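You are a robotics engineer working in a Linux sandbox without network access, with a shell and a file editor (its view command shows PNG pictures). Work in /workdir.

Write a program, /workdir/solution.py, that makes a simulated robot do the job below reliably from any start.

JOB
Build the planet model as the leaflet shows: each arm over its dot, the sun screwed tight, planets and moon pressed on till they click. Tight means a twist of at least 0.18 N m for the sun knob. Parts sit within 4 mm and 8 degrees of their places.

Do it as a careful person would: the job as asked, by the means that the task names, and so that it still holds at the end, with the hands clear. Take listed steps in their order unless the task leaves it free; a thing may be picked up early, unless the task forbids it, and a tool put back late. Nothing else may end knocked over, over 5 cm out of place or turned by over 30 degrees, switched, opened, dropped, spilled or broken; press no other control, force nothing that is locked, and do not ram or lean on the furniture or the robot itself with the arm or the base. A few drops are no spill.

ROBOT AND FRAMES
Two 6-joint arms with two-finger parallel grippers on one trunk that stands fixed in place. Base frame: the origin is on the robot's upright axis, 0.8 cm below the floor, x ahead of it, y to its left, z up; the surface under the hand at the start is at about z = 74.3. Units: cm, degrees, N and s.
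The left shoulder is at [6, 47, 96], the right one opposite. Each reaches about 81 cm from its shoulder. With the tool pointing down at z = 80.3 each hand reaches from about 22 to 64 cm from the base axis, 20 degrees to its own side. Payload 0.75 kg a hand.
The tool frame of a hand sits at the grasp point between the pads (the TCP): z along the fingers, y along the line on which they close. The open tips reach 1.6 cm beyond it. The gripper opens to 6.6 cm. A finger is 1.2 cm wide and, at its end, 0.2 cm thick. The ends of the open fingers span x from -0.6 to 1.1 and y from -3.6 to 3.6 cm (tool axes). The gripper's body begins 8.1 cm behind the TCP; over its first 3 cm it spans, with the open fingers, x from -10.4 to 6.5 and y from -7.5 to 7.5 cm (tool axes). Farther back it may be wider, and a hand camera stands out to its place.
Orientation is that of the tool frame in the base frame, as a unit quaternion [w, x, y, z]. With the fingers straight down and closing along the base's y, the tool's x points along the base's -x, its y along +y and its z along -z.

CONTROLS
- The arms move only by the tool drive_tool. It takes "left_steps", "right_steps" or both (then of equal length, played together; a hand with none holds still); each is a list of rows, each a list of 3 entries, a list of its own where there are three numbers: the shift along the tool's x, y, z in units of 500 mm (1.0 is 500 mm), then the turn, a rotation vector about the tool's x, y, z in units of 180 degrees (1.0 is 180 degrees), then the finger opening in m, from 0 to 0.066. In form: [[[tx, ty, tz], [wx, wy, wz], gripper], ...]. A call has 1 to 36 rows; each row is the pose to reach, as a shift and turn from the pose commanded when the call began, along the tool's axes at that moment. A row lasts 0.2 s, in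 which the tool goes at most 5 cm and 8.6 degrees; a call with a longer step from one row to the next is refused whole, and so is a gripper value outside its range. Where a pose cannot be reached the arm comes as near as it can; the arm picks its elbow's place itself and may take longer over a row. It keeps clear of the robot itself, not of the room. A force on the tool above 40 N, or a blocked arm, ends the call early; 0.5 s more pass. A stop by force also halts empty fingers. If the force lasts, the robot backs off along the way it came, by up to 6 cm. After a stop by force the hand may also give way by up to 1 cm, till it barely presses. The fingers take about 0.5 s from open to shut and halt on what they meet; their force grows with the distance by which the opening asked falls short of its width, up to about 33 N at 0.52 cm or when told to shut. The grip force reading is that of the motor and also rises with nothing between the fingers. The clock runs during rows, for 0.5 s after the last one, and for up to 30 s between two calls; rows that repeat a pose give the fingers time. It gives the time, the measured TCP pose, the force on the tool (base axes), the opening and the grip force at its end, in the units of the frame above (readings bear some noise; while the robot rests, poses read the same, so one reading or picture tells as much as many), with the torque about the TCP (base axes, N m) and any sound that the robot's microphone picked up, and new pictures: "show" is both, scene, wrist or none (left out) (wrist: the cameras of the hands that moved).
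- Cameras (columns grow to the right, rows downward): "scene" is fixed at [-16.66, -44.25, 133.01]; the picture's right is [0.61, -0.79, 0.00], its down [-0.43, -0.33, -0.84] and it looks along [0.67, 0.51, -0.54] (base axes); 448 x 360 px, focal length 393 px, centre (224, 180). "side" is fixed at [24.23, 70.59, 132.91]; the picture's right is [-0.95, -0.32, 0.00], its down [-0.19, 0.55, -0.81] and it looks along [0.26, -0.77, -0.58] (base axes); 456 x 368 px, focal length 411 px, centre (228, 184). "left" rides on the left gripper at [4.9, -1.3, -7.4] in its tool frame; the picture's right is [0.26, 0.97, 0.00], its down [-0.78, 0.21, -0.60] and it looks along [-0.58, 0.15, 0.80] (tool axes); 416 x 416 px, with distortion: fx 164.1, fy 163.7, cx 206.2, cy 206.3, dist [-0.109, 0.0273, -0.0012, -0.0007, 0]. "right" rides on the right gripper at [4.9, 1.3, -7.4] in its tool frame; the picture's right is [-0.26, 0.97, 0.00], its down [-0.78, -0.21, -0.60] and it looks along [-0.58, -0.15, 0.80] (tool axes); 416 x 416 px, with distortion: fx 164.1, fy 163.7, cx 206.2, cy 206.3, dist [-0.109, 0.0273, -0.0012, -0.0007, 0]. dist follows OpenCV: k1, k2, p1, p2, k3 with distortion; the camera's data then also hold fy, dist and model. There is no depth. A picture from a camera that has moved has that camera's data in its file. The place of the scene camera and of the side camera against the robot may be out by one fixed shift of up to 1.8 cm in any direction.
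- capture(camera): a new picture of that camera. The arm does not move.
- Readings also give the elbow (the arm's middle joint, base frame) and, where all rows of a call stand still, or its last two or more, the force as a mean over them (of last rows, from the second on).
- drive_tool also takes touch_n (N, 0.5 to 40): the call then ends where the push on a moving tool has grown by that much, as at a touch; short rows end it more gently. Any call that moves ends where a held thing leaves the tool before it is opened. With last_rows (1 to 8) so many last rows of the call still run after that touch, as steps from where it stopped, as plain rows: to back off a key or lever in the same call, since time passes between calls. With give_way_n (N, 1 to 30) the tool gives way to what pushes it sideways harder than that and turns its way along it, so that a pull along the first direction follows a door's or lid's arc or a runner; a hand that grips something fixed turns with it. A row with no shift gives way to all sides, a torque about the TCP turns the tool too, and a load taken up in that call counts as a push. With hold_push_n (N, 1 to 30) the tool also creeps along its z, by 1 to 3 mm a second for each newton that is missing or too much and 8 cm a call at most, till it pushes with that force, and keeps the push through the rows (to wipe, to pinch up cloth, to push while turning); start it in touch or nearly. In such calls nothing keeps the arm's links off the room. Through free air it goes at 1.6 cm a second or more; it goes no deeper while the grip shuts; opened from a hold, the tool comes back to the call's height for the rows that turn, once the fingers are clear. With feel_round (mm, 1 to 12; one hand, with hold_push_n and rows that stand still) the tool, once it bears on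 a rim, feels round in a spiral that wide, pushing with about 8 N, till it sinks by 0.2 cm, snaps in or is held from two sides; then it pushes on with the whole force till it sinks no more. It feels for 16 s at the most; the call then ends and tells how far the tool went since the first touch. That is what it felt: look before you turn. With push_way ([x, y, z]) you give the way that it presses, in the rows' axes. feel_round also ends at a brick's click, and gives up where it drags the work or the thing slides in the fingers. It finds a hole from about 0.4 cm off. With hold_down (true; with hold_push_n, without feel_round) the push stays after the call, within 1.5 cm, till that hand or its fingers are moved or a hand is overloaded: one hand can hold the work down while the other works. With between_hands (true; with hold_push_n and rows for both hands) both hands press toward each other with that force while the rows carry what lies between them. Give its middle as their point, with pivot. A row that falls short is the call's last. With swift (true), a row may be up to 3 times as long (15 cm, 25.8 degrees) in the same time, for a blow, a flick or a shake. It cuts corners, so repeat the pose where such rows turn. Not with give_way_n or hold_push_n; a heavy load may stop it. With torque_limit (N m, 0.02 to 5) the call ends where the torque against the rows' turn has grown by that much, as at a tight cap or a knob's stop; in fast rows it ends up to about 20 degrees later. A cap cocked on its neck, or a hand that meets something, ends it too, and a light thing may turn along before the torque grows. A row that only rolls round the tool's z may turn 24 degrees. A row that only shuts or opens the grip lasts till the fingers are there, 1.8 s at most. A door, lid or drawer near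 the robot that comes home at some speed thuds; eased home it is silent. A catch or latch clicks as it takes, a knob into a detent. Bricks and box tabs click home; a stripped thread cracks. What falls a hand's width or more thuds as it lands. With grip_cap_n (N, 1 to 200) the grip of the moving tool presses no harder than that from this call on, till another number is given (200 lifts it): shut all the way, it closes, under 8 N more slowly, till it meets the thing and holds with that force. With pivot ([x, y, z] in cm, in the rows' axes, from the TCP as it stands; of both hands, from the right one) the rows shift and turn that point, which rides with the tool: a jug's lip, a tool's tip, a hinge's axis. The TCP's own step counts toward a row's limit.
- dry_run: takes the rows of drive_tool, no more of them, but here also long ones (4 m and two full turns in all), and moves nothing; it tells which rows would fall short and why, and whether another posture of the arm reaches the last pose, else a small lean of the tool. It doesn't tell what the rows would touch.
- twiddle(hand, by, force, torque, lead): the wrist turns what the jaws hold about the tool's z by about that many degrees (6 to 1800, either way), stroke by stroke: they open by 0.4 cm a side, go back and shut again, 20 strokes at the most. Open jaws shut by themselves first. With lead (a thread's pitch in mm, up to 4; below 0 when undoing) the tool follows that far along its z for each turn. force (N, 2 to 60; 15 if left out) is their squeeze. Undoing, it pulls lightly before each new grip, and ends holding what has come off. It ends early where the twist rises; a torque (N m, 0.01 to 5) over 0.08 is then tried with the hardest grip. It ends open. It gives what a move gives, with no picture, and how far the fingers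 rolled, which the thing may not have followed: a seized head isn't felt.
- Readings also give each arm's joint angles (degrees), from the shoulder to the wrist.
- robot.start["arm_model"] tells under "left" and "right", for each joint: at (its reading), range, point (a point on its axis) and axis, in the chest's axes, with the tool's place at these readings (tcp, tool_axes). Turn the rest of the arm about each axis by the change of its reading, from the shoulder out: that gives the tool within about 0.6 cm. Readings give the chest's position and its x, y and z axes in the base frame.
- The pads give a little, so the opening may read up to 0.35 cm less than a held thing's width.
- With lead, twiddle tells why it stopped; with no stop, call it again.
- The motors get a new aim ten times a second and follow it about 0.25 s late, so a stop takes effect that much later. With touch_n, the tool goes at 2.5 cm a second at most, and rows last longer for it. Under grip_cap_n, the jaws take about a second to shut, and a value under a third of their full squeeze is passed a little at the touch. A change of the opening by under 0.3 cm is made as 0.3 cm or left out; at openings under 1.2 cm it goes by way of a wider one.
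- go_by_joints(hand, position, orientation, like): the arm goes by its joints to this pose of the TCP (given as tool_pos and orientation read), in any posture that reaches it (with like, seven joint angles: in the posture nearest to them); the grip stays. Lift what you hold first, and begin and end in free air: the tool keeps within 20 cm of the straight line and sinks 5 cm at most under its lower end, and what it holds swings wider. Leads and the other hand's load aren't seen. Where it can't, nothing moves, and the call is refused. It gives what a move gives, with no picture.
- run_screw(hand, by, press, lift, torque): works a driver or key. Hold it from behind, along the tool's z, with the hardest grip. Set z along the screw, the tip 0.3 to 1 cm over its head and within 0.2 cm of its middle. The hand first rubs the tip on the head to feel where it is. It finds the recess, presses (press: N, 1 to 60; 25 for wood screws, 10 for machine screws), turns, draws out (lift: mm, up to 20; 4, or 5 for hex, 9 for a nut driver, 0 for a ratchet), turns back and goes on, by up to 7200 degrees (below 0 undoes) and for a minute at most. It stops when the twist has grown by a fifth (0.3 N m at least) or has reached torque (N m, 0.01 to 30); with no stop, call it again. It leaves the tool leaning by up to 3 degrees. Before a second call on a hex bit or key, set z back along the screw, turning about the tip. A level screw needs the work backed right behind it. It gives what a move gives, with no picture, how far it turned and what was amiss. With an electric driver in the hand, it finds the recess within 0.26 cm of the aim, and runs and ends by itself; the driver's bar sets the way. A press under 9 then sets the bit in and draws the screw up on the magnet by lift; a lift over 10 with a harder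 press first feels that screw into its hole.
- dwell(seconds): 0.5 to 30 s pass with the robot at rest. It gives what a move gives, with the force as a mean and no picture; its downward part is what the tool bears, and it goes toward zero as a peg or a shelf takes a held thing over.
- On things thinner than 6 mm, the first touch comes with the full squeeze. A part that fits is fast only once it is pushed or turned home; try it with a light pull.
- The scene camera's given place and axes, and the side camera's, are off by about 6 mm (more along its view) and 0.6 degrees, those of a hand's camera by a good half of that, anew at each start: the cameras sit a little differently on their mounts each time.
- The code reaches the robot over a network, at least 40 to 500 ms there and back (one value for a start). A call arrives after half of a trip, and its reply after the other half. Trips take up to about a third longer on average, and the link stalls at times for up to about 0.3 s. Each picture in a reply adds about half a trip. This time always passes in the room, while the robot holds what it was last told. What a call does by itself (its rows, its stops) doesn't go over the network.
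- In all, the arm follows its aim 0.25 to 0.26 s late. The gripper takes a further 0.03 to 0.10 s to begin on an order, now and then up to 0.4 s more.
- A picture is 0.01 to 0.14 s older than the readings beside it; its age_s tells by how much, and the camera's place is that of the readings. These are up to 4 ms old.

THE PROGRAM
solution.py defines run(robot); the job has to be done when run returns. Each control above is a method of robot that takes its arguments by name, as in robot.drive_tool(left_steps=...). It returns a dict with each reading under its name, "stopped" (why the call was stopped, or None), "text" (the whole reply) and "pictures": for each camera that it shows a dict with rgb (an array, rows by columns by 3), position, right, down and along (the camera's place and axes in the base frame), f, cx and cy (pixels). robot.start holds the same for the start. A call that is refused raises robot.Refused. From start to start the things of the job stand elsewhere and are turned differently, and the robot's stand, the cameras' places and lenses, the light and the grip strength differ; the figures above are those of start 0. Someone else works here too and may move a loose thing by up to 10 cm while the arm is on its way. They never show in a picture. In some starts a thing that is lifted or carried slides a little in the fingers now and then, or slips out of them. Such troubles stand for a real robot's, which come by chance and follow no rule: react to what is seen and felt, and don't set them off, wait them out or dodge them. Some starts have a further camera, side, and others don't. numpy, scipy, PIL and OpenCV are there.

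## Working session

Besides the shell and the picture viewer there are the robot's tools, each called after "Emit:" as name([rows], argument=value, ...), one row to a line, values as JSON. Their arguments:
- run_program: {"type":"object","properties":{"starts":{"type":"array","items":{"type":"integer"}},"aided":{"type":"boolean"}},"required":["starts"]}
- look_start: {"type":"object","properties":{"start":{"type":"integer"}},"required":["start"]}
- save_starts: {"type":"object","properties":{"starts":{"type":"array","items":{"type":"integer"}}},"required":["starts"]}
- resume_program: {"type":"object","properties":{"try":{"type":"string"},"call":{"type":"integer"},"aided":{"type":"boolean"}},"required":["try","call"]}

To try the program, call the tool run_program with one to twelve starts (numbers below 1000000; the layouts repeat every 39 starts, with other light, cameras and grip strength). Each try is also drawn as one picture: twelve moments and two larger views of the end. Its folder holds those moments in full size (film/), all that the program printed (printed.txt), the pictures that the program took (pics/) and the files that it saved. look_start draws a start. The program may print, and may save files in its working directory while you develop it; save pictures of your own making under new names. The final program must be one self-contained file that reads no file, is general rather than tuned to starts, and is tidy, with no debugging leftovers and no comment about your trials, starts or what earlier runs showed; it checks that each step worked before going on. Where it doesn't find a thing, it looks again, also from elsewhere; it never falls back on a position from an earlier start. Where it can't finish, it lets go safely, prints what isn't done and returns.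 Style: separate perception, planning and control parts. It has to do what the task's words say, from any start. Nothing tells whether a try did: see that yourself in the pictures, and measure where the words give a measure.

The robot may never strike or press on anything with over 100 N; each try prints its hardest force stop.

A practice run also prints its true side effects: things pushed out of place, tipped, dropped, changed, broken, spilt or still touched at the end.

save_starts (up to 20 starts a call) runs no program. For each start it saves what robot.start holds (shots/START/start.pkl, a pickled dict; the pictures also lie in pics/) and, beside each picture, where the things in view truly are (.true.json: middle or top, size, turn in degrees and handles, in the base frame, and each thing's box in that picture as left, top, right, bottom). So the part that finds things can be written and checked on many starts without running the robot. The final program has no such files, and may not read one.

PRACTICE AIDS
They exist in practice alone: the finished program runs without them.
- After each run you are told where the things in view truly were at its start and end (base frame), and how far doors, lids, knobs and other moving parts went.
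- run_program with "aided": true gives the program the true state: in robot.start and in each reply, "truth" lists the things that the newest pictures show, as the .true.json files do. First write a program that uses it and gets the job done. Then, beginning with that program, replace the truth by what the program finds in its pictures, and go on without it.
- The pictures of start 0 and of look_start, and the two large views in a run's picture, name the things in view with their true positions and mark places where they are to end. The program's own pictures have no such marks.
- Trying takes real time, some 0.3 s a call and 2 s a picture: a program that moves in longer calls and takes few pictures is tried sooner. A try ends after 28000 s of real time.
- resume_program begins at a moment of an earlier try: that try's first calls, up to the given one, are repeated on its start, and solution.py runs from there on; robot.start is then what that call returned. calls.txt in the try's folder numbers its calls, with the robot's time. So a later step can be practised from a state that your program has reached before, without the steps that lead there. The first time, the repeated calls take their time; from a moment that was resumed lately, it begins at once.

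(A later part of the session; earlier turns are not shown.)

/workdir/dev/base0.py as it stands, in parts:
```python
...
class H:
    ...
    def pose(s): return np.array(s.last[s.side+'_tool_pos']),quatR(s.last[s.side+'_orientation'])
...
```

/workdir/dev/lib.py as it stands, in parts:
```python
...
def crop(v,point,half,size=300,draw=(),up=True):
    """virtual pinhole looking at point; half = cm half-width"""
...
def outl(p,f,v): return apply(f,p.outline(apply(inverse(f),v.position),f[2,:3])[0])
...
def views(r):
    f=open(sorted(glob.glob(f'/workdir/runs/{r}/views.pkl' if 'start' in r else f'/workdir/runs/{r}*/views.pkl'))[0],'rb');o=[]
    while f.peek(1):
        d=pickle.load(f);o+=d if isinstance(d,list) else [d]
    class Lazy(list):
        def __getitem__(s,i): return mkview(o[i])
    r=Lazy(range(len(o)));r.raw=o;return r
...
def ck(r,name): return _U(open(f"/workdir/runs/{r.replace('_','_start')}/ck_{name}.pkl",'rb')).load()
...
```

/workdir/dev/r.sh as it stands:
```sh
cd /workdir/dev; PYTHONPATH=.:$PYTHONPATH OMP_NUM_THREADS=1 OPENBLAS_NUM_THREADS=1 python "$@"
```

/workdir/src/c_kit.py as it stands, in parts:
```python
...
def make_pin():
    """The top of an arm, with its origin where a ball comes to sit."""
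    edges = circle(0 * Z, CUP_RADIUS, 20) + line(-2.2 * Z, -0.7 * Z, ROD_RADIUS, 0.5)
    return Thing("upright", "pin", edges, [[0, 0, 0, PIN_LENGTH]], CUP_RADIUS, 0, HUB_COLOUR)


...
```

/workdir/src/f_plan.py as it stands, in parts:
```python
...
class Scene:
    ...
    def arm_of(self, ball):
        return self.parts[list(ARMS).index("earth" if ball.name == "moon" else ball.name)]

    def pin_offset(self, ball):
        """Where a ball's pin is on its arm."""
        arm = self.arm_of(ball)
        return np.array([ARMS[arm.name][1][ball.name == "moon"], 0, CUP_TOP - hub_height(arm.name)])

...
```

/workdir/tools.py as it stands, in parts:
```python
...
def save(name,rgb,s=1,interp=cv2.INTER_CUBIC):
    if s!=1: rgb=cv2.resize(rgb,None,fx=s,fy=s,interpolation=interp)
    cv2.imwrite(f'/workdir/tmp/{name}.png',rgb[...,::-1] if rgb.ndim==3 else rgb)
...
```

```bash
cd /workdir && cat src/c_kit.py src/e_find.py
```

```text
# ======================================================================================
# The kit
# ======================================================================================

GRID_PITCH, MAT_THICKNESS, MAT_COLOUR = 2.0, 0.8, np.array([74, 128, 92])
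MAT_PEGS = np.array([(5.3, -27.4), (5.3, -20), (5.3, 20), (12.2, -27.4), (12.2, -20), (12.2, 20), (12.2, 28)])
DIAL_RADIUS, DIAL_TOP, DOT_RADIUS = 12.8, 1.62, 0.75
GROUNDS = np.array([0, -MAT_THICKNESS, DIAL_TOP])  # The mat, the table and the dial.
RING_RADII = np.array([11.4, 9.825, 8.25, 6.675, 5.1, 3.725])
POST_FOOT, POST_SHOULDER, POST_TOP = 2.62, 10.4, 12.7
HUB_FLAT, HUB_HOLE, HUB_HEIGHT, HUB_COLOUR = 1.3, 0.52, 1.3, (140, 100, 28)
COLLAR_COLOUR, SUN_COLOUR = (48, 45, 42), (242, 188, 40)
# Polished faces run from dark to glaring with the light.
SHADES = {HUB_COLOUR: [(60, 42, 12), (95, 66, 18), (200, 145, 40), (250, 195, 70), (255, 230, 150), (255, 250, 225)],
          COLLAR_COLOUR: [(90, 83, 75), (150, 138, 122)], SUN_COLOUR: [(215, 145, 15)]}
ROD_RADIUS, BRANCH_DROP, CUP_RADIUS, CUP_TOP, PIN_LENGTH = 0.15, 2.2, 0.45, 11.94, 0.7
SOCKET_RADIUS, CLICK_TRAVEL, RING_RADIUS = 0.5, 0.09, 2.2
KNOB_BASE, COLLAR_HEIGHT, SCREW_PITCH, THREAD_LENGTH = 0.95, 1.2, 0.1, 0.63
LEVEL, TOPPLED = 10, 50  # A part that is tilted by less than the one stands; by more than the other, it lies.
LEAFLET_WIDTH, LEAFLET_RISE = 42.0, np.array([15.0, 0, 26.0])

# From the bottom up: the bearing of the arm's dot, and how far out its pins stand.
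ARMS = {"saturn": (180, [11.6]), "jupiter": (0, [10.0]), "mars": (120, [8.4]),
        "earth": (300, [6.8, 9.8]), "venus": (60, [5.2]), "mercury": (240, [3.8])}
# In the leaflet's order: the radius, the height of the middle and the colour.
BALLS = {"sun": (2.1, 2.2, SUN_COLOUR),
         "venus": (1.0, 1.3, (240, 217, 88)), "mercury": (0.8, 1.1, (160, 154, 142)),
         "mars": (0.9, 1.22, (192, 68, 43)), "moon": (0.7, 0.93, (245, 240, 227)),
         "earth": (1.0, 1.4, (63, 125, 187)),
         "saturn": (1.3, 1.6, (239, 226, 164)), "jupiter": (1.6, 1.9, (238, 181, 105))}


def line(start, end, radius=0.0, pitch=0.3):
    """Samples of a sharp edge, or of both flanks of a rod: point, direction, signed radius."""
    start, end = np.array(start, float), np.array(end, float)
    count = int(length(end - start) / pitch) + 1
    return [np.r_[start + (end - start) * (k + 0.5) / count, unit(end - start), flank]
            for k in range(count) for flank in {radius, -radius}]


def circle(centre, radius, count=24):
    return [np.r_[centre + radius * spoke(angle), spoke(angle + 90), 0]
            for angle in np.arange(count) * 360 / count]


def hexagon(height, flat):
    corners = Z * height + spoke(np.arange(30, 391, 60.0)) * flat / np.cos(np.pi / 6)
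    return [sample for a, b in zip(corners, corners[1:]) for sample in line(a, b)]


def beads(start, end, radius):
    """Spheres (centre, radius) that fill a rod."""
    count = int(length(np.subtract(end, start)) / max(radius, 0.5)) + 2
    return [np.r_[point, radius] for point in np.linspace(start, end, count)]


def placed(frame, spheres):
    return np.c_[apply(frame, spheres[:, :3]), spheres[:, 3]]


def wreath(centre, radius, thickness, count=12):
    return [np.r_[centre + radius * spoke(angle), thickness] for angle in np.arange(count) * 360 / count]


HUB_EDGES = np.array([sample for z in (-0.5, 0.5) for flat in (HUB_FLAT, HUB_HOLE)
                      for sample in hexagon(z * HUB_HEIGHT, flat)]
                     + [sample for corner in spoke(np.arange(30, 360, 60.0)) * HUB_FLAT / np.cos(np.pi / 6)
                        for sample in line(corner - Z * HUB_HEIGHT / 2, corner + Z * HUB_HEIGHT / 2)])


def beyond_hub(points):
    """How far points of an arm's frame lie outside the faces of its hub."""
    across = (points @ spoke(np.arange(0, 360, 60.0)).T).max(1)
    return np.maximum(across - HUB_FLAT, np.abs(points[:, 2]) - HUB_HEIGHT / 2)


class Thing:
    """A rigid thing: its edges and the spheres that fill it, in its own frame, and its pose.

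    radius is half the width at which it is gripped; a round thing is a sphere of that
    radius on a socket. foot is the height of its origin when it stands, and base the
    radius on which it stands. It is held at depth beyond the TCP, and the fingers pass it
    at opening. A part is fitted when it is on the model, and fast once it has been pushed
    or screwed home.
    """

    def __init__(self, name, kind, edges, body, radius=0.0, foot=0.0, colour=None):
        self.name, self.kind, self.radius, self.foot, self.colour = name, kind, radius, foot, colour
        self.edges, self.body = np.reshape(edges, (-1, 7)), np.array(body)
        self.round = kind in ("ball", "knob")
        self.span = 2 * (RING_RADIUS if str(self) == "saturn ball" else radius)
        self.base = {"ball": SOCKET_RADIUS, "knob": KNOB_BASE}.get(kind, radius)
        self.best_depth = 0.4 if kind == "ball" and radius > 1.5 else 0.9  # A large ball rolls in the fingertips.
        self.depth, self.opening = self.best_depth, self.span + 1.2
        self.pose, self.last_place, self.fitted, self.fast = None, None, False, False

    def __str__(self):
        return f"{self.name} {self.kind}"

    def lose(self):
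        if self.pose is not None:
            self.pose, self.last_place, self.fitted = None, self.pose[:3, 3], False

    def spheres(self, frame=None):
        return placed(self.pose if frame is None else frame, self.body)

    def rest_height(self, frame):
        """How high its origin is when it rests on level ground, turned like frame."""
        cosine, sine = frame[2, 2], length(frame[2, :2])
        if self.kind == "arm":
            return (HUB_EDGES[:, :3] @ frame[2, :3]).max()
        return max(self.foot * cosine + self.base * sine, self.span / 2 * sine, self.radius * self.round)

    def outline(self, eye, up):
        """Points and directions of the edges as they are seen from a point of its frame.
        The faces of a hub mirror the ground and do not show, unless they look up."""
        edges = self.edges
        if self.kind in ("arm", "hub"):
            seen, lit = (beyond_hub(HUB_EDGES[:, :3] + 0.05 * way) for way in (unit(eye), up))
            edges = np.r_[HUB_EDGES[(seen > 0.002) & (lit > 0.02)], edges]
        points, directions = edges[:, :3], edges[:, 3:6]
        points = points + edges[:, 6:] * unit(np.cross(directions, points - eye))
        if not self.round:
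            return points, directions
        sights = unit(eye - points)
        seen = (length(np.cross(points, sights)) > self.radius) | ((points * sights).sum(1) > 0)
        sine, axis = self.radius / length(eye), unit(eye)
        side = unit(np.cross(axis, X))
        outward = spoke(np.arange(0, 360, 10.0))[:, :2] @ [side, np.cross(axis, side)]
        rim = self.radius * (axis * sine + outward * np.sqrt(max(1 - sine ** 2, 0)))
        return np.r_[rim, points[seen]], np.r_[np.cross(axis, outward), directions[seen]]


def hub_height(name):
    """The height of the middle of an arm's hub in the finished model."""
    return POST_FOOT + (list(ARMS).index(name) + 0.5) * HUB_HEIGHT


def make_hub(stub=()):
    return Thing("bare", "hub", stub, wreath(0, 0.8, 0.65, 6), HUB_FLAT, HUB_HEIGHT / 2, HUB_COLOUR)


def make_arm(name):
    reaches, cup = ARMS[name][1], CUP_TOP - hub_height(name)
    rods = [([1.6, 0, 0], [reaches[0], 0, 0]), ([reaches[0], 0, 0], [reaches[0], 0, cup - 0.6])]
    for reach in reaches[1:]:
        rods += [([reaches[0], 0, cup - BRANCH_DROP], [reach, 0, cup - BRANCH_DROP]),
                 ([reach, 0, cup - BRANCH_DROP], [reach, 0, cup - 0.6])]
    edges, body = [], list(make_hub().body)
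    for start, end in rods:
        edges += line(start, end, ROD_RADIUS)
        body += beads(start, end, 0.25)
    for reach in reaches:
        edges += circle(np.array([reach, 0, cup]), CUP_RADIUS, 12)
        body += [[reach, 0, cup - 0.3, 0.5], [reach, 0, cup + PIN_LENGTH - 0.25, 0.3]]
    return Thing(name, "arm", edges, body, HUB_FLAT, HUB_HEIGHT / 2, HUB_COLOUR)


def make_ball(name):
    radius, foot, colour = BALLS[name]
    edges, body = [], [[0, 0, 0, radius], [0, 0, SOCKET_RADIUS - foot, SOCKET_RADIUS]]
    if name == "saturn":
        edges, body = circle(0 * Z, RING_RADIUS, 48), body + wreath(0, 1.9, 0.3, 20)
    return Thing(name, "knob" if name == "sun" else "ball", edges, body, radius, foot, colour)


def make_pin():
    """The top of an arm, with its origin where a ball comes to sit."""
    edges = circle(0 * Z, CUP_RADIUS, 20) + line(-2.2 * Z, -0.7 * Z, ROD_RADIUS, 0.5)
    return Thing("upright", "pin", edges, [[0, 0, 0, PIN_LENGTH]], CUP_RADIUS, 0, HUB_COLOUR)


def make_collar():
    edges = circle(0.6 * Z, 1.2) + circle(-0.6 * Z, 1.2) + circle(0.6 * Z, 0.6) + line(-0.6 * Z, 0.6 * Z, 1.2)
    return Thing("spacer", "collar", edges, wreath(0, 0.6, 0.6, 6), 1.2, 0.6, COLLAR_COLOUR)


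def make_dial():
    body = beads(POST_FOOT * Z, (POST_TOP - 0.6) * Z, 0.6) + wreath(DIAL_TOP * Z, 1.0, 1.0, 6)
    return Thing("star", "dial", [], body + wreath(0.6 * Z, DIAL_RADIUS - 0.4, 0.7, 90))


def make_leaflet():
    left, right = Y * LEAFLET_WIDTH / 2, -Y * LEAFLET_WIDTH / 2
    edges = line(left, right, pitch=1.0)
    for corner in (left, right):
        edges += line(corner, corner + LEAFLET_RISE, pitch=1.0)
    body, behind = [], np.cross(Y, unit(LEAFLET_RISE))
    for share in np.linspace(0.04, 0.96, 13):
        row = share * LEAFLET_RISE + 1.3 * behind
        body += [np.r_[point, 1.8] for point in np.linspace(row + left - Y, row + right + Y, 18)]
    return Thing("standing", "leaflet", edges, body)


def make_parts():
    """The loose parts in the order in which the leaflet has them fitted."""
    return [make_arm(name) for name in ARMS] + [make_collar()] + [make_ball(name) for name in BALLS]


# ======================================================================================
# Perception: where the things are
# ======================================================================================

def spread_of(shift, height, tilt, yaw):
    """The covariance of a pose from its standard deviations."""
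    return np.diag(np.square([shift, shift, height, tilt, tilt, yaw]))


def profiles(view, points, directions, offsets):
    """For points of edges: which of them the view shows, their normals in the picture, and
    how steeply the colour changes across the edge at these offsets (pixels)."""
    pixels = view.project(points)
    along = unit(view.project(points + 0.05 * directions) - pixels)
    normals = along[..., ::-1] * [1, -1]
    seen = view.shows(pixels - 2 * normals) & view.shows(pixels + 2 * normals)
    spots = pixels[seen, None] + offsets[:, None] * normals[seen, None]
    across, lengthwise = (length(view.sample(spots + 0.8 * way[seen, None], view.tones)
                                 - view.sample(spots - 0.8 * way[seen, None], view.tones))
                          for way in (normals, along))
    return seen, normals[seen], np.maximum(across - lengthwise, 0)


def edge_profiles(thing, frame, view, offsets):
    """The visible edge points of a thing, with their normals and profiles."""
    points, directions = thing.outline(apply(inverse(frame), view.position), frame[2, :3])
    seen, normals, steepness = profiles(view, apply(frame, points), directions @ frame[:3, :3].T, offsets)
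    return apply(frame, points[seen]), normals, steepness


def fit_edges(thing, frame, views, spread, windows=(3, 3, 2, 2, 1.5, 1.2, 1.2, 1.2)):
    """The pose near frame, known to the covariance spread, that lays the thing's edges on
    those in the pictures; windows are the widths (pixels) of the successive searches."""
    guess, prior = frame, np.linalg.inv(spread)
    for window in windows:
        information, pull = prior.copy(), prior @ difference(guess, frame)
        offsets = np.arange(-2.5 * window, 2.5 * window + 0.01, 0.5)
        for view in views:
            points, normals, steepness = edge_profiles(thing, frame, view, offsets)
            votes = np.square(steepness) * np.exp(-0.5 * (offsets / window) ** 2) + 1e-6
            misses = 1.3 * (votes @ offsets) / votes.sum(1)
            slopes = np.stack([((view.project(points + 0.01 * way) - view.project(points)) * normals).sum(1)
                               for way in np.eye(3)], 1) / 0.01
            slopes = np.c_[slopes, np.radians(np.cross(points - frame[:3, 3], slopes))]
            weights = np.tanh(votes.max(1) / 0.03) * robust_weights(misses, 1.5 * window)
            # Blur and shading make a small sphere look larger or smaller, so its size is not used.
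            weighted = (slopes - (thing.kind == "ball") * weights @ slopes / (weights.sum() + 1)).T * weights
            information += weighted @ slopes
            pull += weighted @ misses
        frame = nudged(frame, np.linalg.solve(information, pull))
    return frame


def edge_support(thing, frame, views):
    """For each visible edge point, from 0 to 1, how clearly an edge shows just there."""
    offsets = np.array([-0.5, 0.5, -4, 4])
    steepness = np.concatenate([edge_profiles(thing, frame, view, offsets)[2] for view in views])
    return np.tanh(np.maximum(steepness[:, :2].max(1) - steepness[:, 2:].min(1), 0) ** 2 / 0.02)


def best_views(views, point, count=7):
    """The nearest of the views that show a point from well above."""
    showing = [view for view in views
               if view.shows(view.project(point[None]))[0] and unit(view.position - point)[2] > 0.35]
    return sorted(showing, key=lambda view: length(view.position - point))[:count]


def resemblance(tones, colour):
    """From 0 to 1, how much tones are like a colour; strong colours vary more with the light."""
    tolerance = [0.7, 0.36, 0.36] + np.abs(tone(colour)) * [0, 0.25, 0.25]
    return np.exp(-np.square((tones - tone(colour)) / tolerance).sum(-1))


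class Mosaic:
    """What most of the views agree on in level planes over a patch of the table."""

    STEP = 0.2

    def __init__(self, views, low, high):
        self.views, self.layers = views, {}
        self.points = np.stack(np.meshgrid(*(np.arange(a, b, self.STEP) for a, b in zip(low, high)), [0],
                                           indexing="ij"), -1)[:, :, 0]

    def layer(self, height):
        height = round(height / 0.4) * 0.4
        if height not in self.layers:
            stack = []
            for view in self.views:
                pixels = view.project(self.points + Z * height)
                seen = view.shows(pixels) & (unit(view.position - self.points)[..., 2] > 0.5)
                stack.append(np.where(seen[..., None], view.sample(pixels, view.tones), np.float32(9)))
            stack = np.sort(stack, 0)
            middle = np.maximum((stack < 9).sum(0, keepdims=True) - 1, 0) // 2
            self.layers[height] = cv2.GaussianBlur(np.take_along_axis(stack, middle, 0)[0], (0, 0), 0.7)
        return self.layers[height]

    def discs(self, colour, radius, height, count):
        """The likeliest middles of discs of a colour that stand out from their surroundings."""
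        layer = self.layer(height)
        alike, score = resemblance(layer, colour), []
        for way in spoke(np.arange(0, 360, 30.0))[:, :2] / self.STEP:
            inner, outer = (tuple(np.round(way * reach).astype(int)) for reach in (0.7 * radius, radius + 0.5))
            contrast = length(np.roll(layer, inner, (0, 1)) - np.roll(layer, outer, (0, 1)))
            score.append(np.roll(alike, inner, (0, 1)) * np.tanh(contrast / 0.25))
        score = np.mean(np.sqrt(score), 0) ** 2
        peaks = (score == ndimage.maximum_filter(score, 9)) & (score > 0.15)
        return list(self.points[peaks][np.argsort(-score[peaks])[:count]] + Z * height)


def likeness(part, frame, views):
    """From 0 to 1, how well the part's colour shows where it would be."""
    if part.kind == "arm" and tilt(frame) > TOPPLED:  # The flats of its hub mirror the room.
        return 1.0
    face = part.radius * 0.72 * spoke(np.arange(0, 360, 30.0))
    face = apply(frame, face * 0.7 if part.round else face + Z * part.foot * frame[2, 2])
    tones = np.array([view.sample(view.project(face), view.tones) for view in views])
    shades = [part.colour] + SHADES.get(part.colour, [])
    return max(resemblance(np.median(tones, (0, 1)), shade) for shade in shades)


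def merit(part, frame, views):
    """From 0 to 1, how well the pictures bear out the part at this pose."""
    if not views:
        return 0.0
    support = edge_support(part, frame, views)
    return support.sum() / (len(support) + 2 * len(views)) * likeness(part, frame, views) ** 0.5


def rods_show(arm, frame, views):
    """Whether the pictures show an arm's rods at this pose; its hub alone is like any other."""
    support = edge_support(Thing(arm.name, "rods", arm.edges, []), frame, views)
    return support.sum() >= 0.55 * len(support)


def track(part, frame, views, spread):
    """The part's pose near frame, or None if the pictures do not show it there."""
    best, most = None, 0.3 if part.fitted else 0.42
    for shift in np.r_[[[0, 0, 0]], 0.6 * spoke(np.arange(0, 360, 60.0))]:
        fitted = fit_edges(part, shifted(frame, shift), views, spread, (5, 4, 3, 3, 2, 2, 1.5, 1.2, 1.2, 1.2))
        worth = merit(part, fitted, views)
        if worth > most and (part.kind != "arm" or rods_show(part, fitted, views)):
            best, most = fitted, worth + 0.03
        if most > 0.75:
            break
    return best


def track_load(part, frame, view):
    """The pose of a held part that was at frame, but may have shifted a little in the fingers."""
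    spread = spread_of(0.05, 0.15 if part.kind == "knob" else 0.04, 1.0 if part.kind == "arm" else 0.3, 1.5)
    return fit_edges(part, frame, [view], spread, (2.5, 2, 2, 1.5, 1.2, 1.2))


def find_pin(hub, offset, views):
    """The pose of the pin at this offset from a hub, whose play lets it swing; or None."""
    pin = make_pin()
    guesses = [spun(hub, np.degrees(aside / offset[0])) @ pose(offset + X * outward)
               for outward, aside in product((-0.08, 0, 0.08), np.arange(-0.7, 0.71, 0.07))]
    guess = max(guesses, key=lambda frame: merit(pin, frame, views))
    frame = fit_edges(pin, guess, views, spread_of(0.1, 0.005, 0.01, 0.01), (1.5, 1.2, 1.2, 1.2))
    D('  pin', difference(frame, hub @ pose(offset)), 'merit %.2f' % merit(pin, frame, views), [view.index for view in views]) #D
    return frame if merit(pin, frame, views) > 0.3 else None


def axis_evidence(ball, centre, axes, view):
    """For each of these directions of a ball's z, how well the view bears out its brass
    socket and its ring. Edges near the ball's own outline tell nothing."""
    eye, axes = view.position - centre, axes[:, None]

    def evidence(points, directions, exposed=True, brass=True):
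        sights = unit(eye - points)
        tangents = np.cross(points, sights)
        beyond = length(tangents) - ball.radius
        on_outline = (np.abs(beyond) < 0.17) & (np.abs((unit(tangents) * directions).sum(-1)) > 0.6)
        seen, normals, steepness = profiles(view, centre + points, directions, np.array([-0.4, 0.4]))
        beside = view.sample(view.project(centre + points[seen]) + [1.3 * normals, -1.3 * normals], view.tones)
        warmth = np.clip((beside[..., 1] - beside[..., 2]).max(0) / 0.7, 0, 1) if brass else 1
        support = np.zeros(seen.shape)
        support[seen] = np.tanh(steepness.max(1) ** 2 / 0.04) * warmth - 0.4
        telling = exposed & ~on_outline & ((beyond > 0) | ((points * sights).sum(-1) > 0))
        return (support * telling * length(np.cross(directions, sights))).sum(1)

    side, spokes = unit(np.cross(axes, eye)), spoke(np.arange(0, 360, 22.5))
    outward = spokes[:, :1] * side + spokes[:, 1:2] * np.cross(side, axes)
    around, facing = np.cross(axes, outward), axes @ eye < -ball.foot
    root = np.sqrt(ball.radius ** 2 - ball.base ** 2)
    shank = -np.linspace(root + 0.08, ball.foot - 0.08, 3)[:, None] * axes
    total = 0.5 * evidence(0.4 * ball.base * outward - ball.foot * axes, around, facing)
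    for depth, flank in ((root, side), (ball.foot, -side)):
        total += evidence(ball.base * outward - depth * axes, around, facing | (spokes[:, 1] > 0.1))
        total += evidence(shank + ball.base * flank, axes)
    return total + 2 * evidence(ball.span / 2 * outward, around, ball.span > 2 * ball.radius, False)


def find_axis(ball, frame, views):
    """The pose of a ball with its z turned away from its socket; upright unless it plainly is not."""
    centres = [fit_edges(ball, frame, [view], spread_of(0.3, 0.3, 0.01, 0.01))[:3, 3] for view in views]
    axis = Z
    for cap, count in ((180, 900), (12, 150)):
        heights = np.linspace(1, np.cos(np.radians(cap)), count)[:, None]
        axes = spoke(np.arange(count) * 137.5) * np.sqrt(1 - heights ** 2) + Z * heights
        axes = np.r_[[Z], axes @ swing(Z, axis).T]
        evidence = sum(axis_evidence(ball, centre, axes, view) for centre, view in zip(centres, views))
        axis = axes[evidence.argmax()]
    toppled = evidence.max() - max(evidence[0], 0) > (1.5 if axis[2] < 0.8 else 6) and axis[2] < 0.95
    D('  axis', axis, 'tilt %.0f ev %.1f/%.1f%s' % (np.degrees(np.arccos(axis[2])), evidence.max(), evidence[0], '!' * int(toppled))) #D
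    return pose(frame[:3, 3], swing(Z, axis if toppled else Z))


def fit_any_way(part, frame, views):
    """The best pose near frame of a part that may be tilted."""
    guesses = [frame]
    if part.kind == "hub":
        guesses = [nudged(spun(frame, spin), [0, 0, 0, 0, 0, yaw])
                   for spin in (0, 20, 40) for yaw in range(0, 180, 30 if tilt(frame) > TOPPLED else 180)]
    elif len(part.edges):
        guesses += [nudged(frame, np.r_[0, 0, 0, tip]) for tip in 28 * spoke(np.arange(0, 360, 60.0))]
    if part.kind == "arm":
        guesses += [turned for _, turned, _ in arms_on(frame, [part], views)]
    spread, bias = spread_of(0.4, 0.4, 15 if len(guesses) > 1 else 0.01, 15), 0.001 if part.kind == "arm" else 0.004
    return max((fit_edges(part, guess, views, spread) for guess in guesses),
               key=lambda fitted: merit(part, fitted, views) - bias * min(tilt(fitted), TOPPLED))


def look_alikes(part, mosaic, fallen):
    """Fitted poses of what may be this ball, collar or hub.
    One that has fallen may also be on the dial, and a hub on its side."""
    rise, radius = 0 if part.round else part.foot, max(part.radius, length(part.body[:, :2]).max() + 0.3)
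    for ground in GROUNDS[:2 + fallen]:
        postures = [(min(part.foot, part.radius) if ground else part.foot, rise, radius, 0)]
        if fallen and part.kind == "hub":
            postures.append((1.45, 1.0, 0.75, 90))
        for height, above, size, slant in postures:
            for point in mosaic.discs(part.colour, size, ground + height + above, 9 if part.kind == "hub" else 5):
                views = best_views(mosaic.views, point)
                if len(views) > 1:
                    yield fit_any_way(part, pose(point - Z * above, turn(X * slant)), views)


def arms_on(hub, arms, views):
    """The likeliest poses of these arms with their hub at this one, and the evidence for each."""
    def evidence(arm, frame):
        return (edge_support(arm, frame, views) - 0.4).sum() / (50 * len(views))

    views, spread = best_views(views, hub[:3, 3] + 6 * Z, 9) or views, spread_of(0.1, 0.1, 5, 3)
    stub = make_hub(line([1.6, 0, 0], [3.8, 0, 0], ROD_RADIUS))
    starts = sorted((fit_edges(stub, spun(hub, yaw), views, spread, (2, 2, 1.2)) for yaw in range(0, 360, 60)),
                    key=partial(evidence, stub))[-3:]
    for arm, start in product(arms, starts):
        level = pose(start[:3, 3], turn(Z * bearing(start[:3, 0])))
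        rolled = max((start @ pose(rotation=turn(X * roll)) for roll in np.r_[-36:37:4, 144:217:4]),
                     key=partial(evidence, arm))
        frame = max((fit_edges(arm, guess, views, spread) for guess in (level, rolled)), key=partial(evidence, arm))
        yield arm, frame, evidence(arm, frame)


def grounded(part, frame):
    """A part's pose as it was seen, made to rest on the table, the mat or the dial if it nearly does."""
    if part.kind != "arm" and tilt(frame) < LEVEL:
        frame = pose(frame[:3, 3])
    gap = min(part.rest_height(frame) + GROUNDS - frame[2, 3], key=abs)
    return shifted(frame, Z * gap) if abs(gap) < 0.45 else frame


def find_parts(scene, mosaic, fallen=False, ruled_out=()):
    """The poses of those of the scene's missing parts that the mosaic shows outside the spheres ruled out."""
    def free(frame):
        return min(*scene.headroom(frame[None, :3, 3]), *(length(taken[:, :3] - frame[:3, 3]) - taken[:, 3])) > 0.25

    parts, taken = [part for part in scene.parts if part.pose is None], np.array([*scene.obstacles(), *ruled_out])
    offers, arms = [], [part for part in parts if part.kind == "arm"]
    for part in [part for part in parts if part.kind != "arm"] + [make_hub()] * bool(arms):
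        tried, rated = [], [(merit(part, frame, best_views(mosaic.views, frame[:3, 3])), frame)
                            for frame in look_alikes(part, mosaic, fallen)]
        for worth, frame in sorted(rated, key=lambda pair: -pair[0]):
            if worth < 0.4 or not free(frame):
                continue
            if part.kind != "hub":
                offers.append((part, frame, worth * (1 + part.body[:, 3].sum())))
            elif all(length(frame[:3, 3] - point) > 1 for point in tried):
                offers += [(arm, fitted, 10 + evidence)
                           for arm, fitted, evidence in arms_on(frame, arms, mosaic.views) if evidence > 0.25]
                tried.append(frame[:3, 3])
    found = {}
    for part, frame, _ in sorted(offers, key=lambda offer: -offer[2]):
        if part not in found and free(frame):
            found[part], taken = grounded(part, frame), np.r_[taken, part.spheres(frame)]
    return found


def find_leaflet(leaflet, mosaic):
    """The leaflet's pose, from the front edge of the paper that shows behind the mat."""
    layer = mosaic.layer(0.0)
    paper = (length(layer[..., 1:]) < 0.3) & (layer[..., 0] > tone(MAT_COLOUR)[0] + 0.3) & (layer[..., 0] < 8)
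    labels, count = ndimage.label(ndimage.binary_opening(paper, iterations=2))
    if not count:
        return None
    points = mosaic.points[labels == np.bincount(labels[labels > 0]).argmax()]
    yaw = max(np.arange(-30, 30.0), key=lambda a: np.percentile((points - points.mean(0)) @ spoke(a), 0.5))
    near, far = np.percentile(points @ turn(Z * yaw), [0.5, 99.5], axis=0)
    guess = pose(turn(Z * yaw) @ [near[0] - 0.4, (near[1] + far[1]) / 2, -MAT_THICKNESS], turn(Z * yaw))
    return fit_edges(leaflet, guess, mosaic.views, spread_of(2, 0.01, 0.01, 5), (9, 9, 6, 6, 4, 3, 2, 2))


def find_dial_yaw(centre, views, last=None):
    """The dial's turn, at which its dots lie on the right rings; last if too few of them show."""
    yaws, scores = np.arange(0, 360, 0.25), []
    rim = np.multiply.outer([DOT_RADIUS - 0.15, DOT_RADIUS + 0.15], spoke(np.arange(0, 360, 30.0)))
    for view, ((angle, _), radius) in product(views, zip(ARMS.values(), RING_RADII)):
        pixels = view.project(np.r_[centre, DIAL_TOP] + radius * spoke(yaws + angle) + rim[:, :, None])
        inner, outer = view.sample(pixels, view.tones)[..., 0]
        contrast = np.tanh(np.maximum(inner - outer, 0) / 0.8) * view.shows(pixels).all(0)
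        scores.append(np.sort(contrast, 0)[:7].mean(0) / len(views))
    score = ndimage.gaussian_filter1d(np.sum(scores, 0), 3, mode="wrap")
    if last is not None:
        score = score - np.where(np.abs(wrap(yaws - last)) < 5, 0.8, 1.2)
    return yaws[score.argmax()] if score.max() >= 0 else last


def find_mat(mosaic):
    """The mat's least and greatest corner."""
    green = length(mosaic.layer(0.0)[..., 1:] - tone(MAT_COLOUR)[1:]) < 0.35
    rows, columns = (np.flatnonzero(green.sum(axis) * mosaic.STEP > 8)[[0, -1]] for axis in (1, 0))
    return mosaic.points[rows, columns] - [Z * MAT_THICKNESS, Z * 0]


def find_clutter(scene, mosaic):
    """Spheres over the pegs and rests on the mat, apart from the things known."""
    layer, known = mosaic.layer(0.4) - tone(MAT_COLOUR), scene.obstacles()
    inside = ((mosaic.points > scene.mat[0] + 1) & (mosaic.points < scene.mat[1] - 1))[..., :2].all(-1)
    inside &= length(mosaic.points - scene.dial.pose[:3, 3]) > DIAL_RADIUS
    points = mosaic.points[(layer[..., 1] > 0.4) & (layer[..., 0] > 0.1) & (layer[..., 0] < 3) & inside]
    low = known[known[:, 2] < 3]
    apart = (cdist(points[:, :2], low[:, :2]) - low[:, 3]).min(1) > 0.2
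    return np.c_[points[apart] + 0.25 * Z, np.full(apart.sum(), 0.25)]


def weeded(clutter, view):
    """The clutter without the spheres through which a view shows the bare mat."""
    bare = cv2.erode(mat_mask(view.rgb).astype(np.uint8) & view.clear, np.ones((3, 3)))
    near = length(clutter[:, :3] - view.position) < 20
    return clutter[~(near & (view.sample(view.project(clutter[:, :3]), bare) > 0))]
```

```bash
cd /workdir && grep -n "checkpoint saturnball" runs/056_start109/printed.txt | head -3; awk '/checkpoint saturnball call/{f=1} f' runs/056_start109/printed.txt | head -50 | cut -c1-200; cat dev/lib.py
```

```text
308:checkpoint saturnball call 1034
320:checkpoint saturnball0 call 1062
338:checkpoint saturnball2 call 1104
checkpoint saturnball call 1034
  inspect saturn ball (array([-0.02, -0.03,  0.14,  0.04, -0.06,  0.04]), np.float64(1.744469450122314), np.float64(0.07632805076307912)) [209, 210, 211, 212] 4 ([60.7, 33.1, 75.2], -165.0, 0, [73.8, 
  axis [-0.01  0.01  1.  ] tilt 1 ev 57.8/57.7
saturn ball left lean 40 yb -90 cost 7.7 0 True 1948.4
  fit 213 True [-0.01 -0.02  0.   -0.    0.    0.  ]
  fit 214 True [-0.   -0.01  0.01 -0.   -0.    0.  ]
  fit 215 True [-0.   -0.    0.02 -0.   -0.    0.  ]
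  at [ 0.05 -0.03 -0.06  0.11 -0.14  0.02] [ 7.4 -0.4 -1.7]
  closed 4.25 [ 0.06  0.01 -0.1   0.18 -0.22  0.02]
  hold 216 True [-0.02 -0.01  0.02 -0.02  0.   -0.  ] 4.25 ([60.8, 33.2, 81.3], -165.0, 0, [79.8, 82.8])
  pin [ 0.09 -0.14  0.    0.   -0.   -0.69] merit 0.17 [217]
Setback: the pin for the saturn ball is not to be seen
checkpoint saturnball0 call 1062
saturn ball left lean 40 yb -90 cost 0.7 0 False 1978.4
  hold 218 True [ 0.01  0.02  0.01 -0.01 -0.01 -0.  ] 4.25 ([47.2, 17.6, 80.1], 173.0, 0, [78.6, 81.5])
  hold 219 True [ 0.    0.01  0.02 -0.01  0.    0.  ] 4.25 ([47.4, 17.5, 75.7], 174.0, 0, [74.3, 77.2])
  let up 0 [-0.   -0.01  0.  ]
  opened [-0.12  0.03 -0.08]
  put ([47.4, 17.5, 75.2], 174.0, 0, [73.8, 76.7])
  inspect saturn ball (array([-0.04,  0.02,  0.17, -0.65, -0.05,  0.35]), np.float64(1.7660491710140822), np.float64(1.1961366090058045)) [221, 222, 223, 224] 4 ([47.4, 17.5, 75.2], 174.0, 0, [73.8, 7
  axis [0.02 0.1  1.  ] tilt 6 ev 61.8/59.1
saturn ball left lean 40 yb -90 cost 6.3 0 True 2022.5
  fit 225 True [-0.02 -0.04  0.   -0.    0.    0.  ]
  fit 226 True [-0.01 -0.    0.01 -0.    0.    0.  ]
  fit 227 True [ 0.    0.    0.02 -0.    0.    0.  ]
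  at [ 0.05 -0.04  0.01 -0.13  0.03  0.25] [-0.3  0.  -1. ]
  closed 4.19 [-0.04 -0.01  0.   -0.02  0.26  0.14]
  hold 228 True [-0.02  0.01  0.02 -0.03  0.02  0.01] 4.19 ([47.1, 17.7, 80.9], 174.0, 1, [79.4, 82.4])
  pin [ 0.13 -0.14  0.    0.   -0.   -0.69] merit 0.18 [229]
Setback: the pin for the saturn ball is not to be seen
checkpoint saturnball2 call 1104
saturn ball left lean 40 yb -90 cost 0.7 0 False 2052.7
  hold 230 True [ 0.01  0.01  0.02 -0.02  0.02 -0.  ] 4.19 ([45.1, 18.6, 80.2], 153.0, 0, [78.7, 81.7])
  hold 231 True [ 0.    0.    0.02 -0.01  0.02 -0.  ] 4.19 ([45.3, 18.6, 75.9], 153.0, 0, [74.4, 77.4])
  let up 0 [-0.01  0.    0.  ]
  opened [-0.05  0.02 -0.04]
  put ([45.1, 18.6, 75.2], 153.0, 0, [73.8, 76.7])
  inspect saturn ball (array([ 0.03,  0.03,  0.16, -0.49, -0.13,  0.3 ]), np.float64(1.7623691653380054), np.float64(0.7286740884681189)) [233, 234, 235, 236] 4 ([38.6, 12.2, 75.2], 124.0, 147, [72.6,
  axis [-0.01  0.04  1.  ] tilt 2 ev 38.0/36.7
saturn ball left lean 40 yb -90 cost 6.1 0 True 2100.4
Setback: the saturn ball is not where it was
checkpoint saturnball4 call 1130
  found saturn ball [-10.4   13.05   1.64] [-4.12 19.55  1.6 ] tilt 30 ([38.6, 12.2, 75.2], 124.0, 147, [72.6, 77.9]) [238, 239, 240, 241]
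  inspect saturn ball (array([ 0.  ,  0.01, -0.35,  3.36,  2.69, -8.64]), np.float64(1.2911947147837606), np.float64(30.47926952583574)) [242, 243, 244, 245] 4 ([38.6, 12.2, 75.2], 124.0, 147, [72.6, 
  axis [ 0.35  0.4  -0.84] tilt 148 ev 118.1/1.5!
saturn ball left lean -45 yb 83 cost 1.8 0 False 2177.8
  fit 246 True [-0.02 -0.02  0.01 -0.    0.   -0.86]
  fit 247 True [-0.   -0.    0.01 -0.    0.   -0.48]
  fit 248 True [-0.    0.    0.02 -0.    0.   -0.23]
  at [ 0.05  0.01 -0.03  0.04  0.02  0.29] [-1.4 -0.8  4.6]
import sys,glob,pickle,time
sys.path.insert(0,'/workdir')
from tools import *
for f in sorted(glob.glob('/workdir/src/*.py')): exec(compile(open(f).read(),f,'exec'))
np.set_printoptions(precision=2, suppress=True, linewidth=170)
def getlog(r):
    return pickle.load(open(sorted(glob.glob(f'/workdir/runs/{r}*/log.pkl'))[0] if 'start' not in r else f'/workdir/runs/{r}/log.pkl','rb'))
class Fake:
    class Refused(Exception): pass
    def __init__(s,log): s.start=log[0][2]
def frames(log,side,stand=None):
    h=Hand(Fake(log),side,pose([-50,0,-74.3]) if stand is None else stand);out=[]
    for n,k,r in log[1:]:
        if isinstance(r,str): continue
        if f'{side}_tool_pos' in r: h.read(r)
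        if side in (r.get('pictures') or {}): out.append((h.joints.copy(),h.width,View(r['pictures'][side])))
    return h,out
def mkview(d):
    v=View.__new__(View);v.__dict__.update(d);v.rgb=v.rgb.astype(np.float32);m=v.rgb[mat_mask(v.rgb)];v.tones=tone(v.rgb*(MAT_COLOUR/np.median(m,0) if len(m)>500 else 1));return v
def sv(n):
    o=pickle.load(open(f'/workdir/tmp/sv{n}.pkl','rb'))
    return [mkview(d) for d in o['left']+o['right']],o
def crop(v,point,half,size=300,draw=(),up=True):
    """virtual pinhole looking at point; half = cm half-width"""
    a=unit(point-v.position);r=unit(np.cross(a,Z)) if abs(a[2])<.98 else unit(np.cross(a,X));d=np.cross(a,r)
    g=np.linspace(-half,half,size);P=point+g[None,:,None]*r+g[:,None,None]*d
    im=cv2.remap(v.rgb,v.project(P).astype(np.float32),None,cv2.INTER_CUBIC).clip(0,255).astype(np.uint8)
    for k,Q in enumerate(draw):
        w=Q-v.position;w=w*length(point-v.position)/(w@a)[:,None]
        for x,y in np.c_[w@r,w@d]/half*(size-1)/2+(size-1)/2:
            if abs(x)<1e4 and abs(y)<1e4: cv2.circle(im,(int(round(x)),int(round(y))),1 if size>330 else 0,[(255,0,255),(0,255,255),(255,0,0)][k%3],-1)
    return im
def outl(p,f,v): return apply(f,p.outline(apply(inverse(f),v.position),f[2,:3])[0])
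def true_pose(t,M):
    p=[p for p in make_parts() if str(p)==t['name']][0]
    c=np.array([*t['centre'][:2],t['foot_top_z'][0]+p.foot])
    if p.kind=='arm': c-=(t['size'][0]/2-1.3)*spoke(t['yaw'])
    return M@pose(c,turn(Z*t['yaw']))
def true_world(n):
    T=truth(n);st=load(n);d=T['star dial']
    class R: start=st
    M=pose([-50,0,-d['foot_top_z'][0]]);H=[Hand(R,s,M) for s in('left','right')]
    for h in H: h.joints=h.home
    sc=Scene();sc.dial.pose=M@pose([*d['centre'][:2],d['foot_top_z'][0]],turn(Z*d['yaw']));sc.mat[1,2]=-.8
    for p in sc.parts:
        if str(p) in T: p.pose=true_pose(T[str(p)],M)
    return sc,H,Planner(sc,H)
def views(r):
    f=open(sorted(glob.glob(f'/workdir/runs/{r}/views.pkl' if 'start' in r else f'/workdir/runs/{r}*/views.pkl'))[0],'rb');o=[]
    while f.peek(1):
        d=pickle.load(f);o+=d if isinstance(d,list) else [d]
    class Lazy(list):
        def __getitem__(s,i): return mkview(o[i])
    r=Lazy(range(len(o)));r.raw=o;return r
def label(im,t): cv2.putText(im,str(t),(3,13),0,0.45,(255,255,255),1);return im
def moves(r,S=None):
    L=getlog(r.replace('_','_start'));H={h.side:h for h in S.hands} if S else {s:Hand(Fake(L),s,pose()) for s in('left','right')};C={s:h.linkage.forward(h.command) for s,h in H.items()};out=[]
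    for i,(n,k,rep) in enumerate(L):
        if isinstance(rep,str): continue
        if n=='go_by_joints':
            C[k['hand']]=pose(k['position'],Rotation.from_quat(np.roll(k['orientation'],-1)).as_matrix());H[k['hand']].read(rep)
        if n=='drive_tool':
            s='left' if 'left_steps' in k else 'right';h=H[s];j0=h.joints;h.read(rep)
            P=[C[s]]+[C[s]@pose(np.array(a)*50,turn(np.array(b)*180)) for a,b,g in k[s+'_steps']];C[s]=P[-1]
            out.append(dict(i=i,side=s,P=P,cmd=np.array([np.full(6,np.nan) if (q:=h.linkage.solve(p)) is None else q for p in P]),j0=j0,j=h.joints,w=h.linkage.weight(h.joints),F=h.force,T=np.array(rep[s+'_torque']),open=k[s+'_steps'][-1][2],h=h,rep=rep,k=k))
    return out
REC=None;D=print
def TR(p): return None
class _U(pickle.Unpickler):
    def persistent_load(s,k): return globals()[k]
def ck(r,name): return _U(open(f"/workdir/runs/{r.replace('_','_start')}/ck_{name}.pkl",'rb')).load()
def why(S,p,frame):
    pl=S.planner
    for h in S.hands:
        sp=np.r_[pl.surroundings(h,p,parked=True),p.spheres(frame)[length(p.body[:,:3])>1.3]]
        for c,g in pl.grasps(p,frame):
            t=frame@g;q=h.calibration.joints(t);q2=h.calibration.joints(shifted(t,Z*pl.rise(p,frame)))
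            if q is None: continue
            boxes,_=gripper_shape(round(p.span+1.2,1));gap=box_gaps(apply(inverse(t),sp[:,:3]),boxes).min(1)-sp[:,3]
            print(h.side,'lean %.0f yb %.0f'%(np.degrees(np.arcsin(g[2,0])),bearing(g[:,1])),np.round(q),'%.1f %.1f'%(pl.strain(h,q),pl.strain(h,q2)),'gap %.2f'%gap.min(),sp[gap.argmin()],'%.1f'%pl.station_cost(h,p,frame,g,pl.surroundings(h,p,parked=True),pl.rise(p,frame)))
def plan_map(S,name='a'):
    im=np.full((700,1000,3),255,np.uint8);c=S.scene.dial.pose[:3,3];f=lambda p:(int(500-(p[1]-c[1])*10),int(400-(p[0]-c[0])*10))
    cv2.rectangle(im,f(S.scene.mat[0]),f(S.scene.mat[1]),(0,150,0))
    for s in S.scene.obstacles(): cv2.circle(im,f(s),int(s[3]*10),(255,0,0) if s[3]==.25 and s[2]==.25 else (0,0,0))
    return im
```

```bash
cd /workdir && cat > /tmp/a.py <<'E'
from lib import *
V=views('056_start109');S=ck('056_109','saturnball0')
b=[p for p in S.scene.parts if str(p)=='saturn ball'][0]
arm=S.scene.arm_of(b);pin=arm.pose@pose(S.scene.pin_offset(b))
ims=[]
for i in (217,229):
    v=V[i];print(v.position-pin[:3,3],v.located)
    ims.append(np.hstack([cv2.resize(v.rgb.astype(np.uint8),(500,500)),crop(v,pin[:3,3],2.5,500,[outl(make_pin(),pin,v)])]))
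save('a',np.vstack(ims))
E
sh dev/r.sh /tmp/a.py
```

```text
[-0.47  2.17 15.04] True
[-0.05  2.4  14.84] True
```

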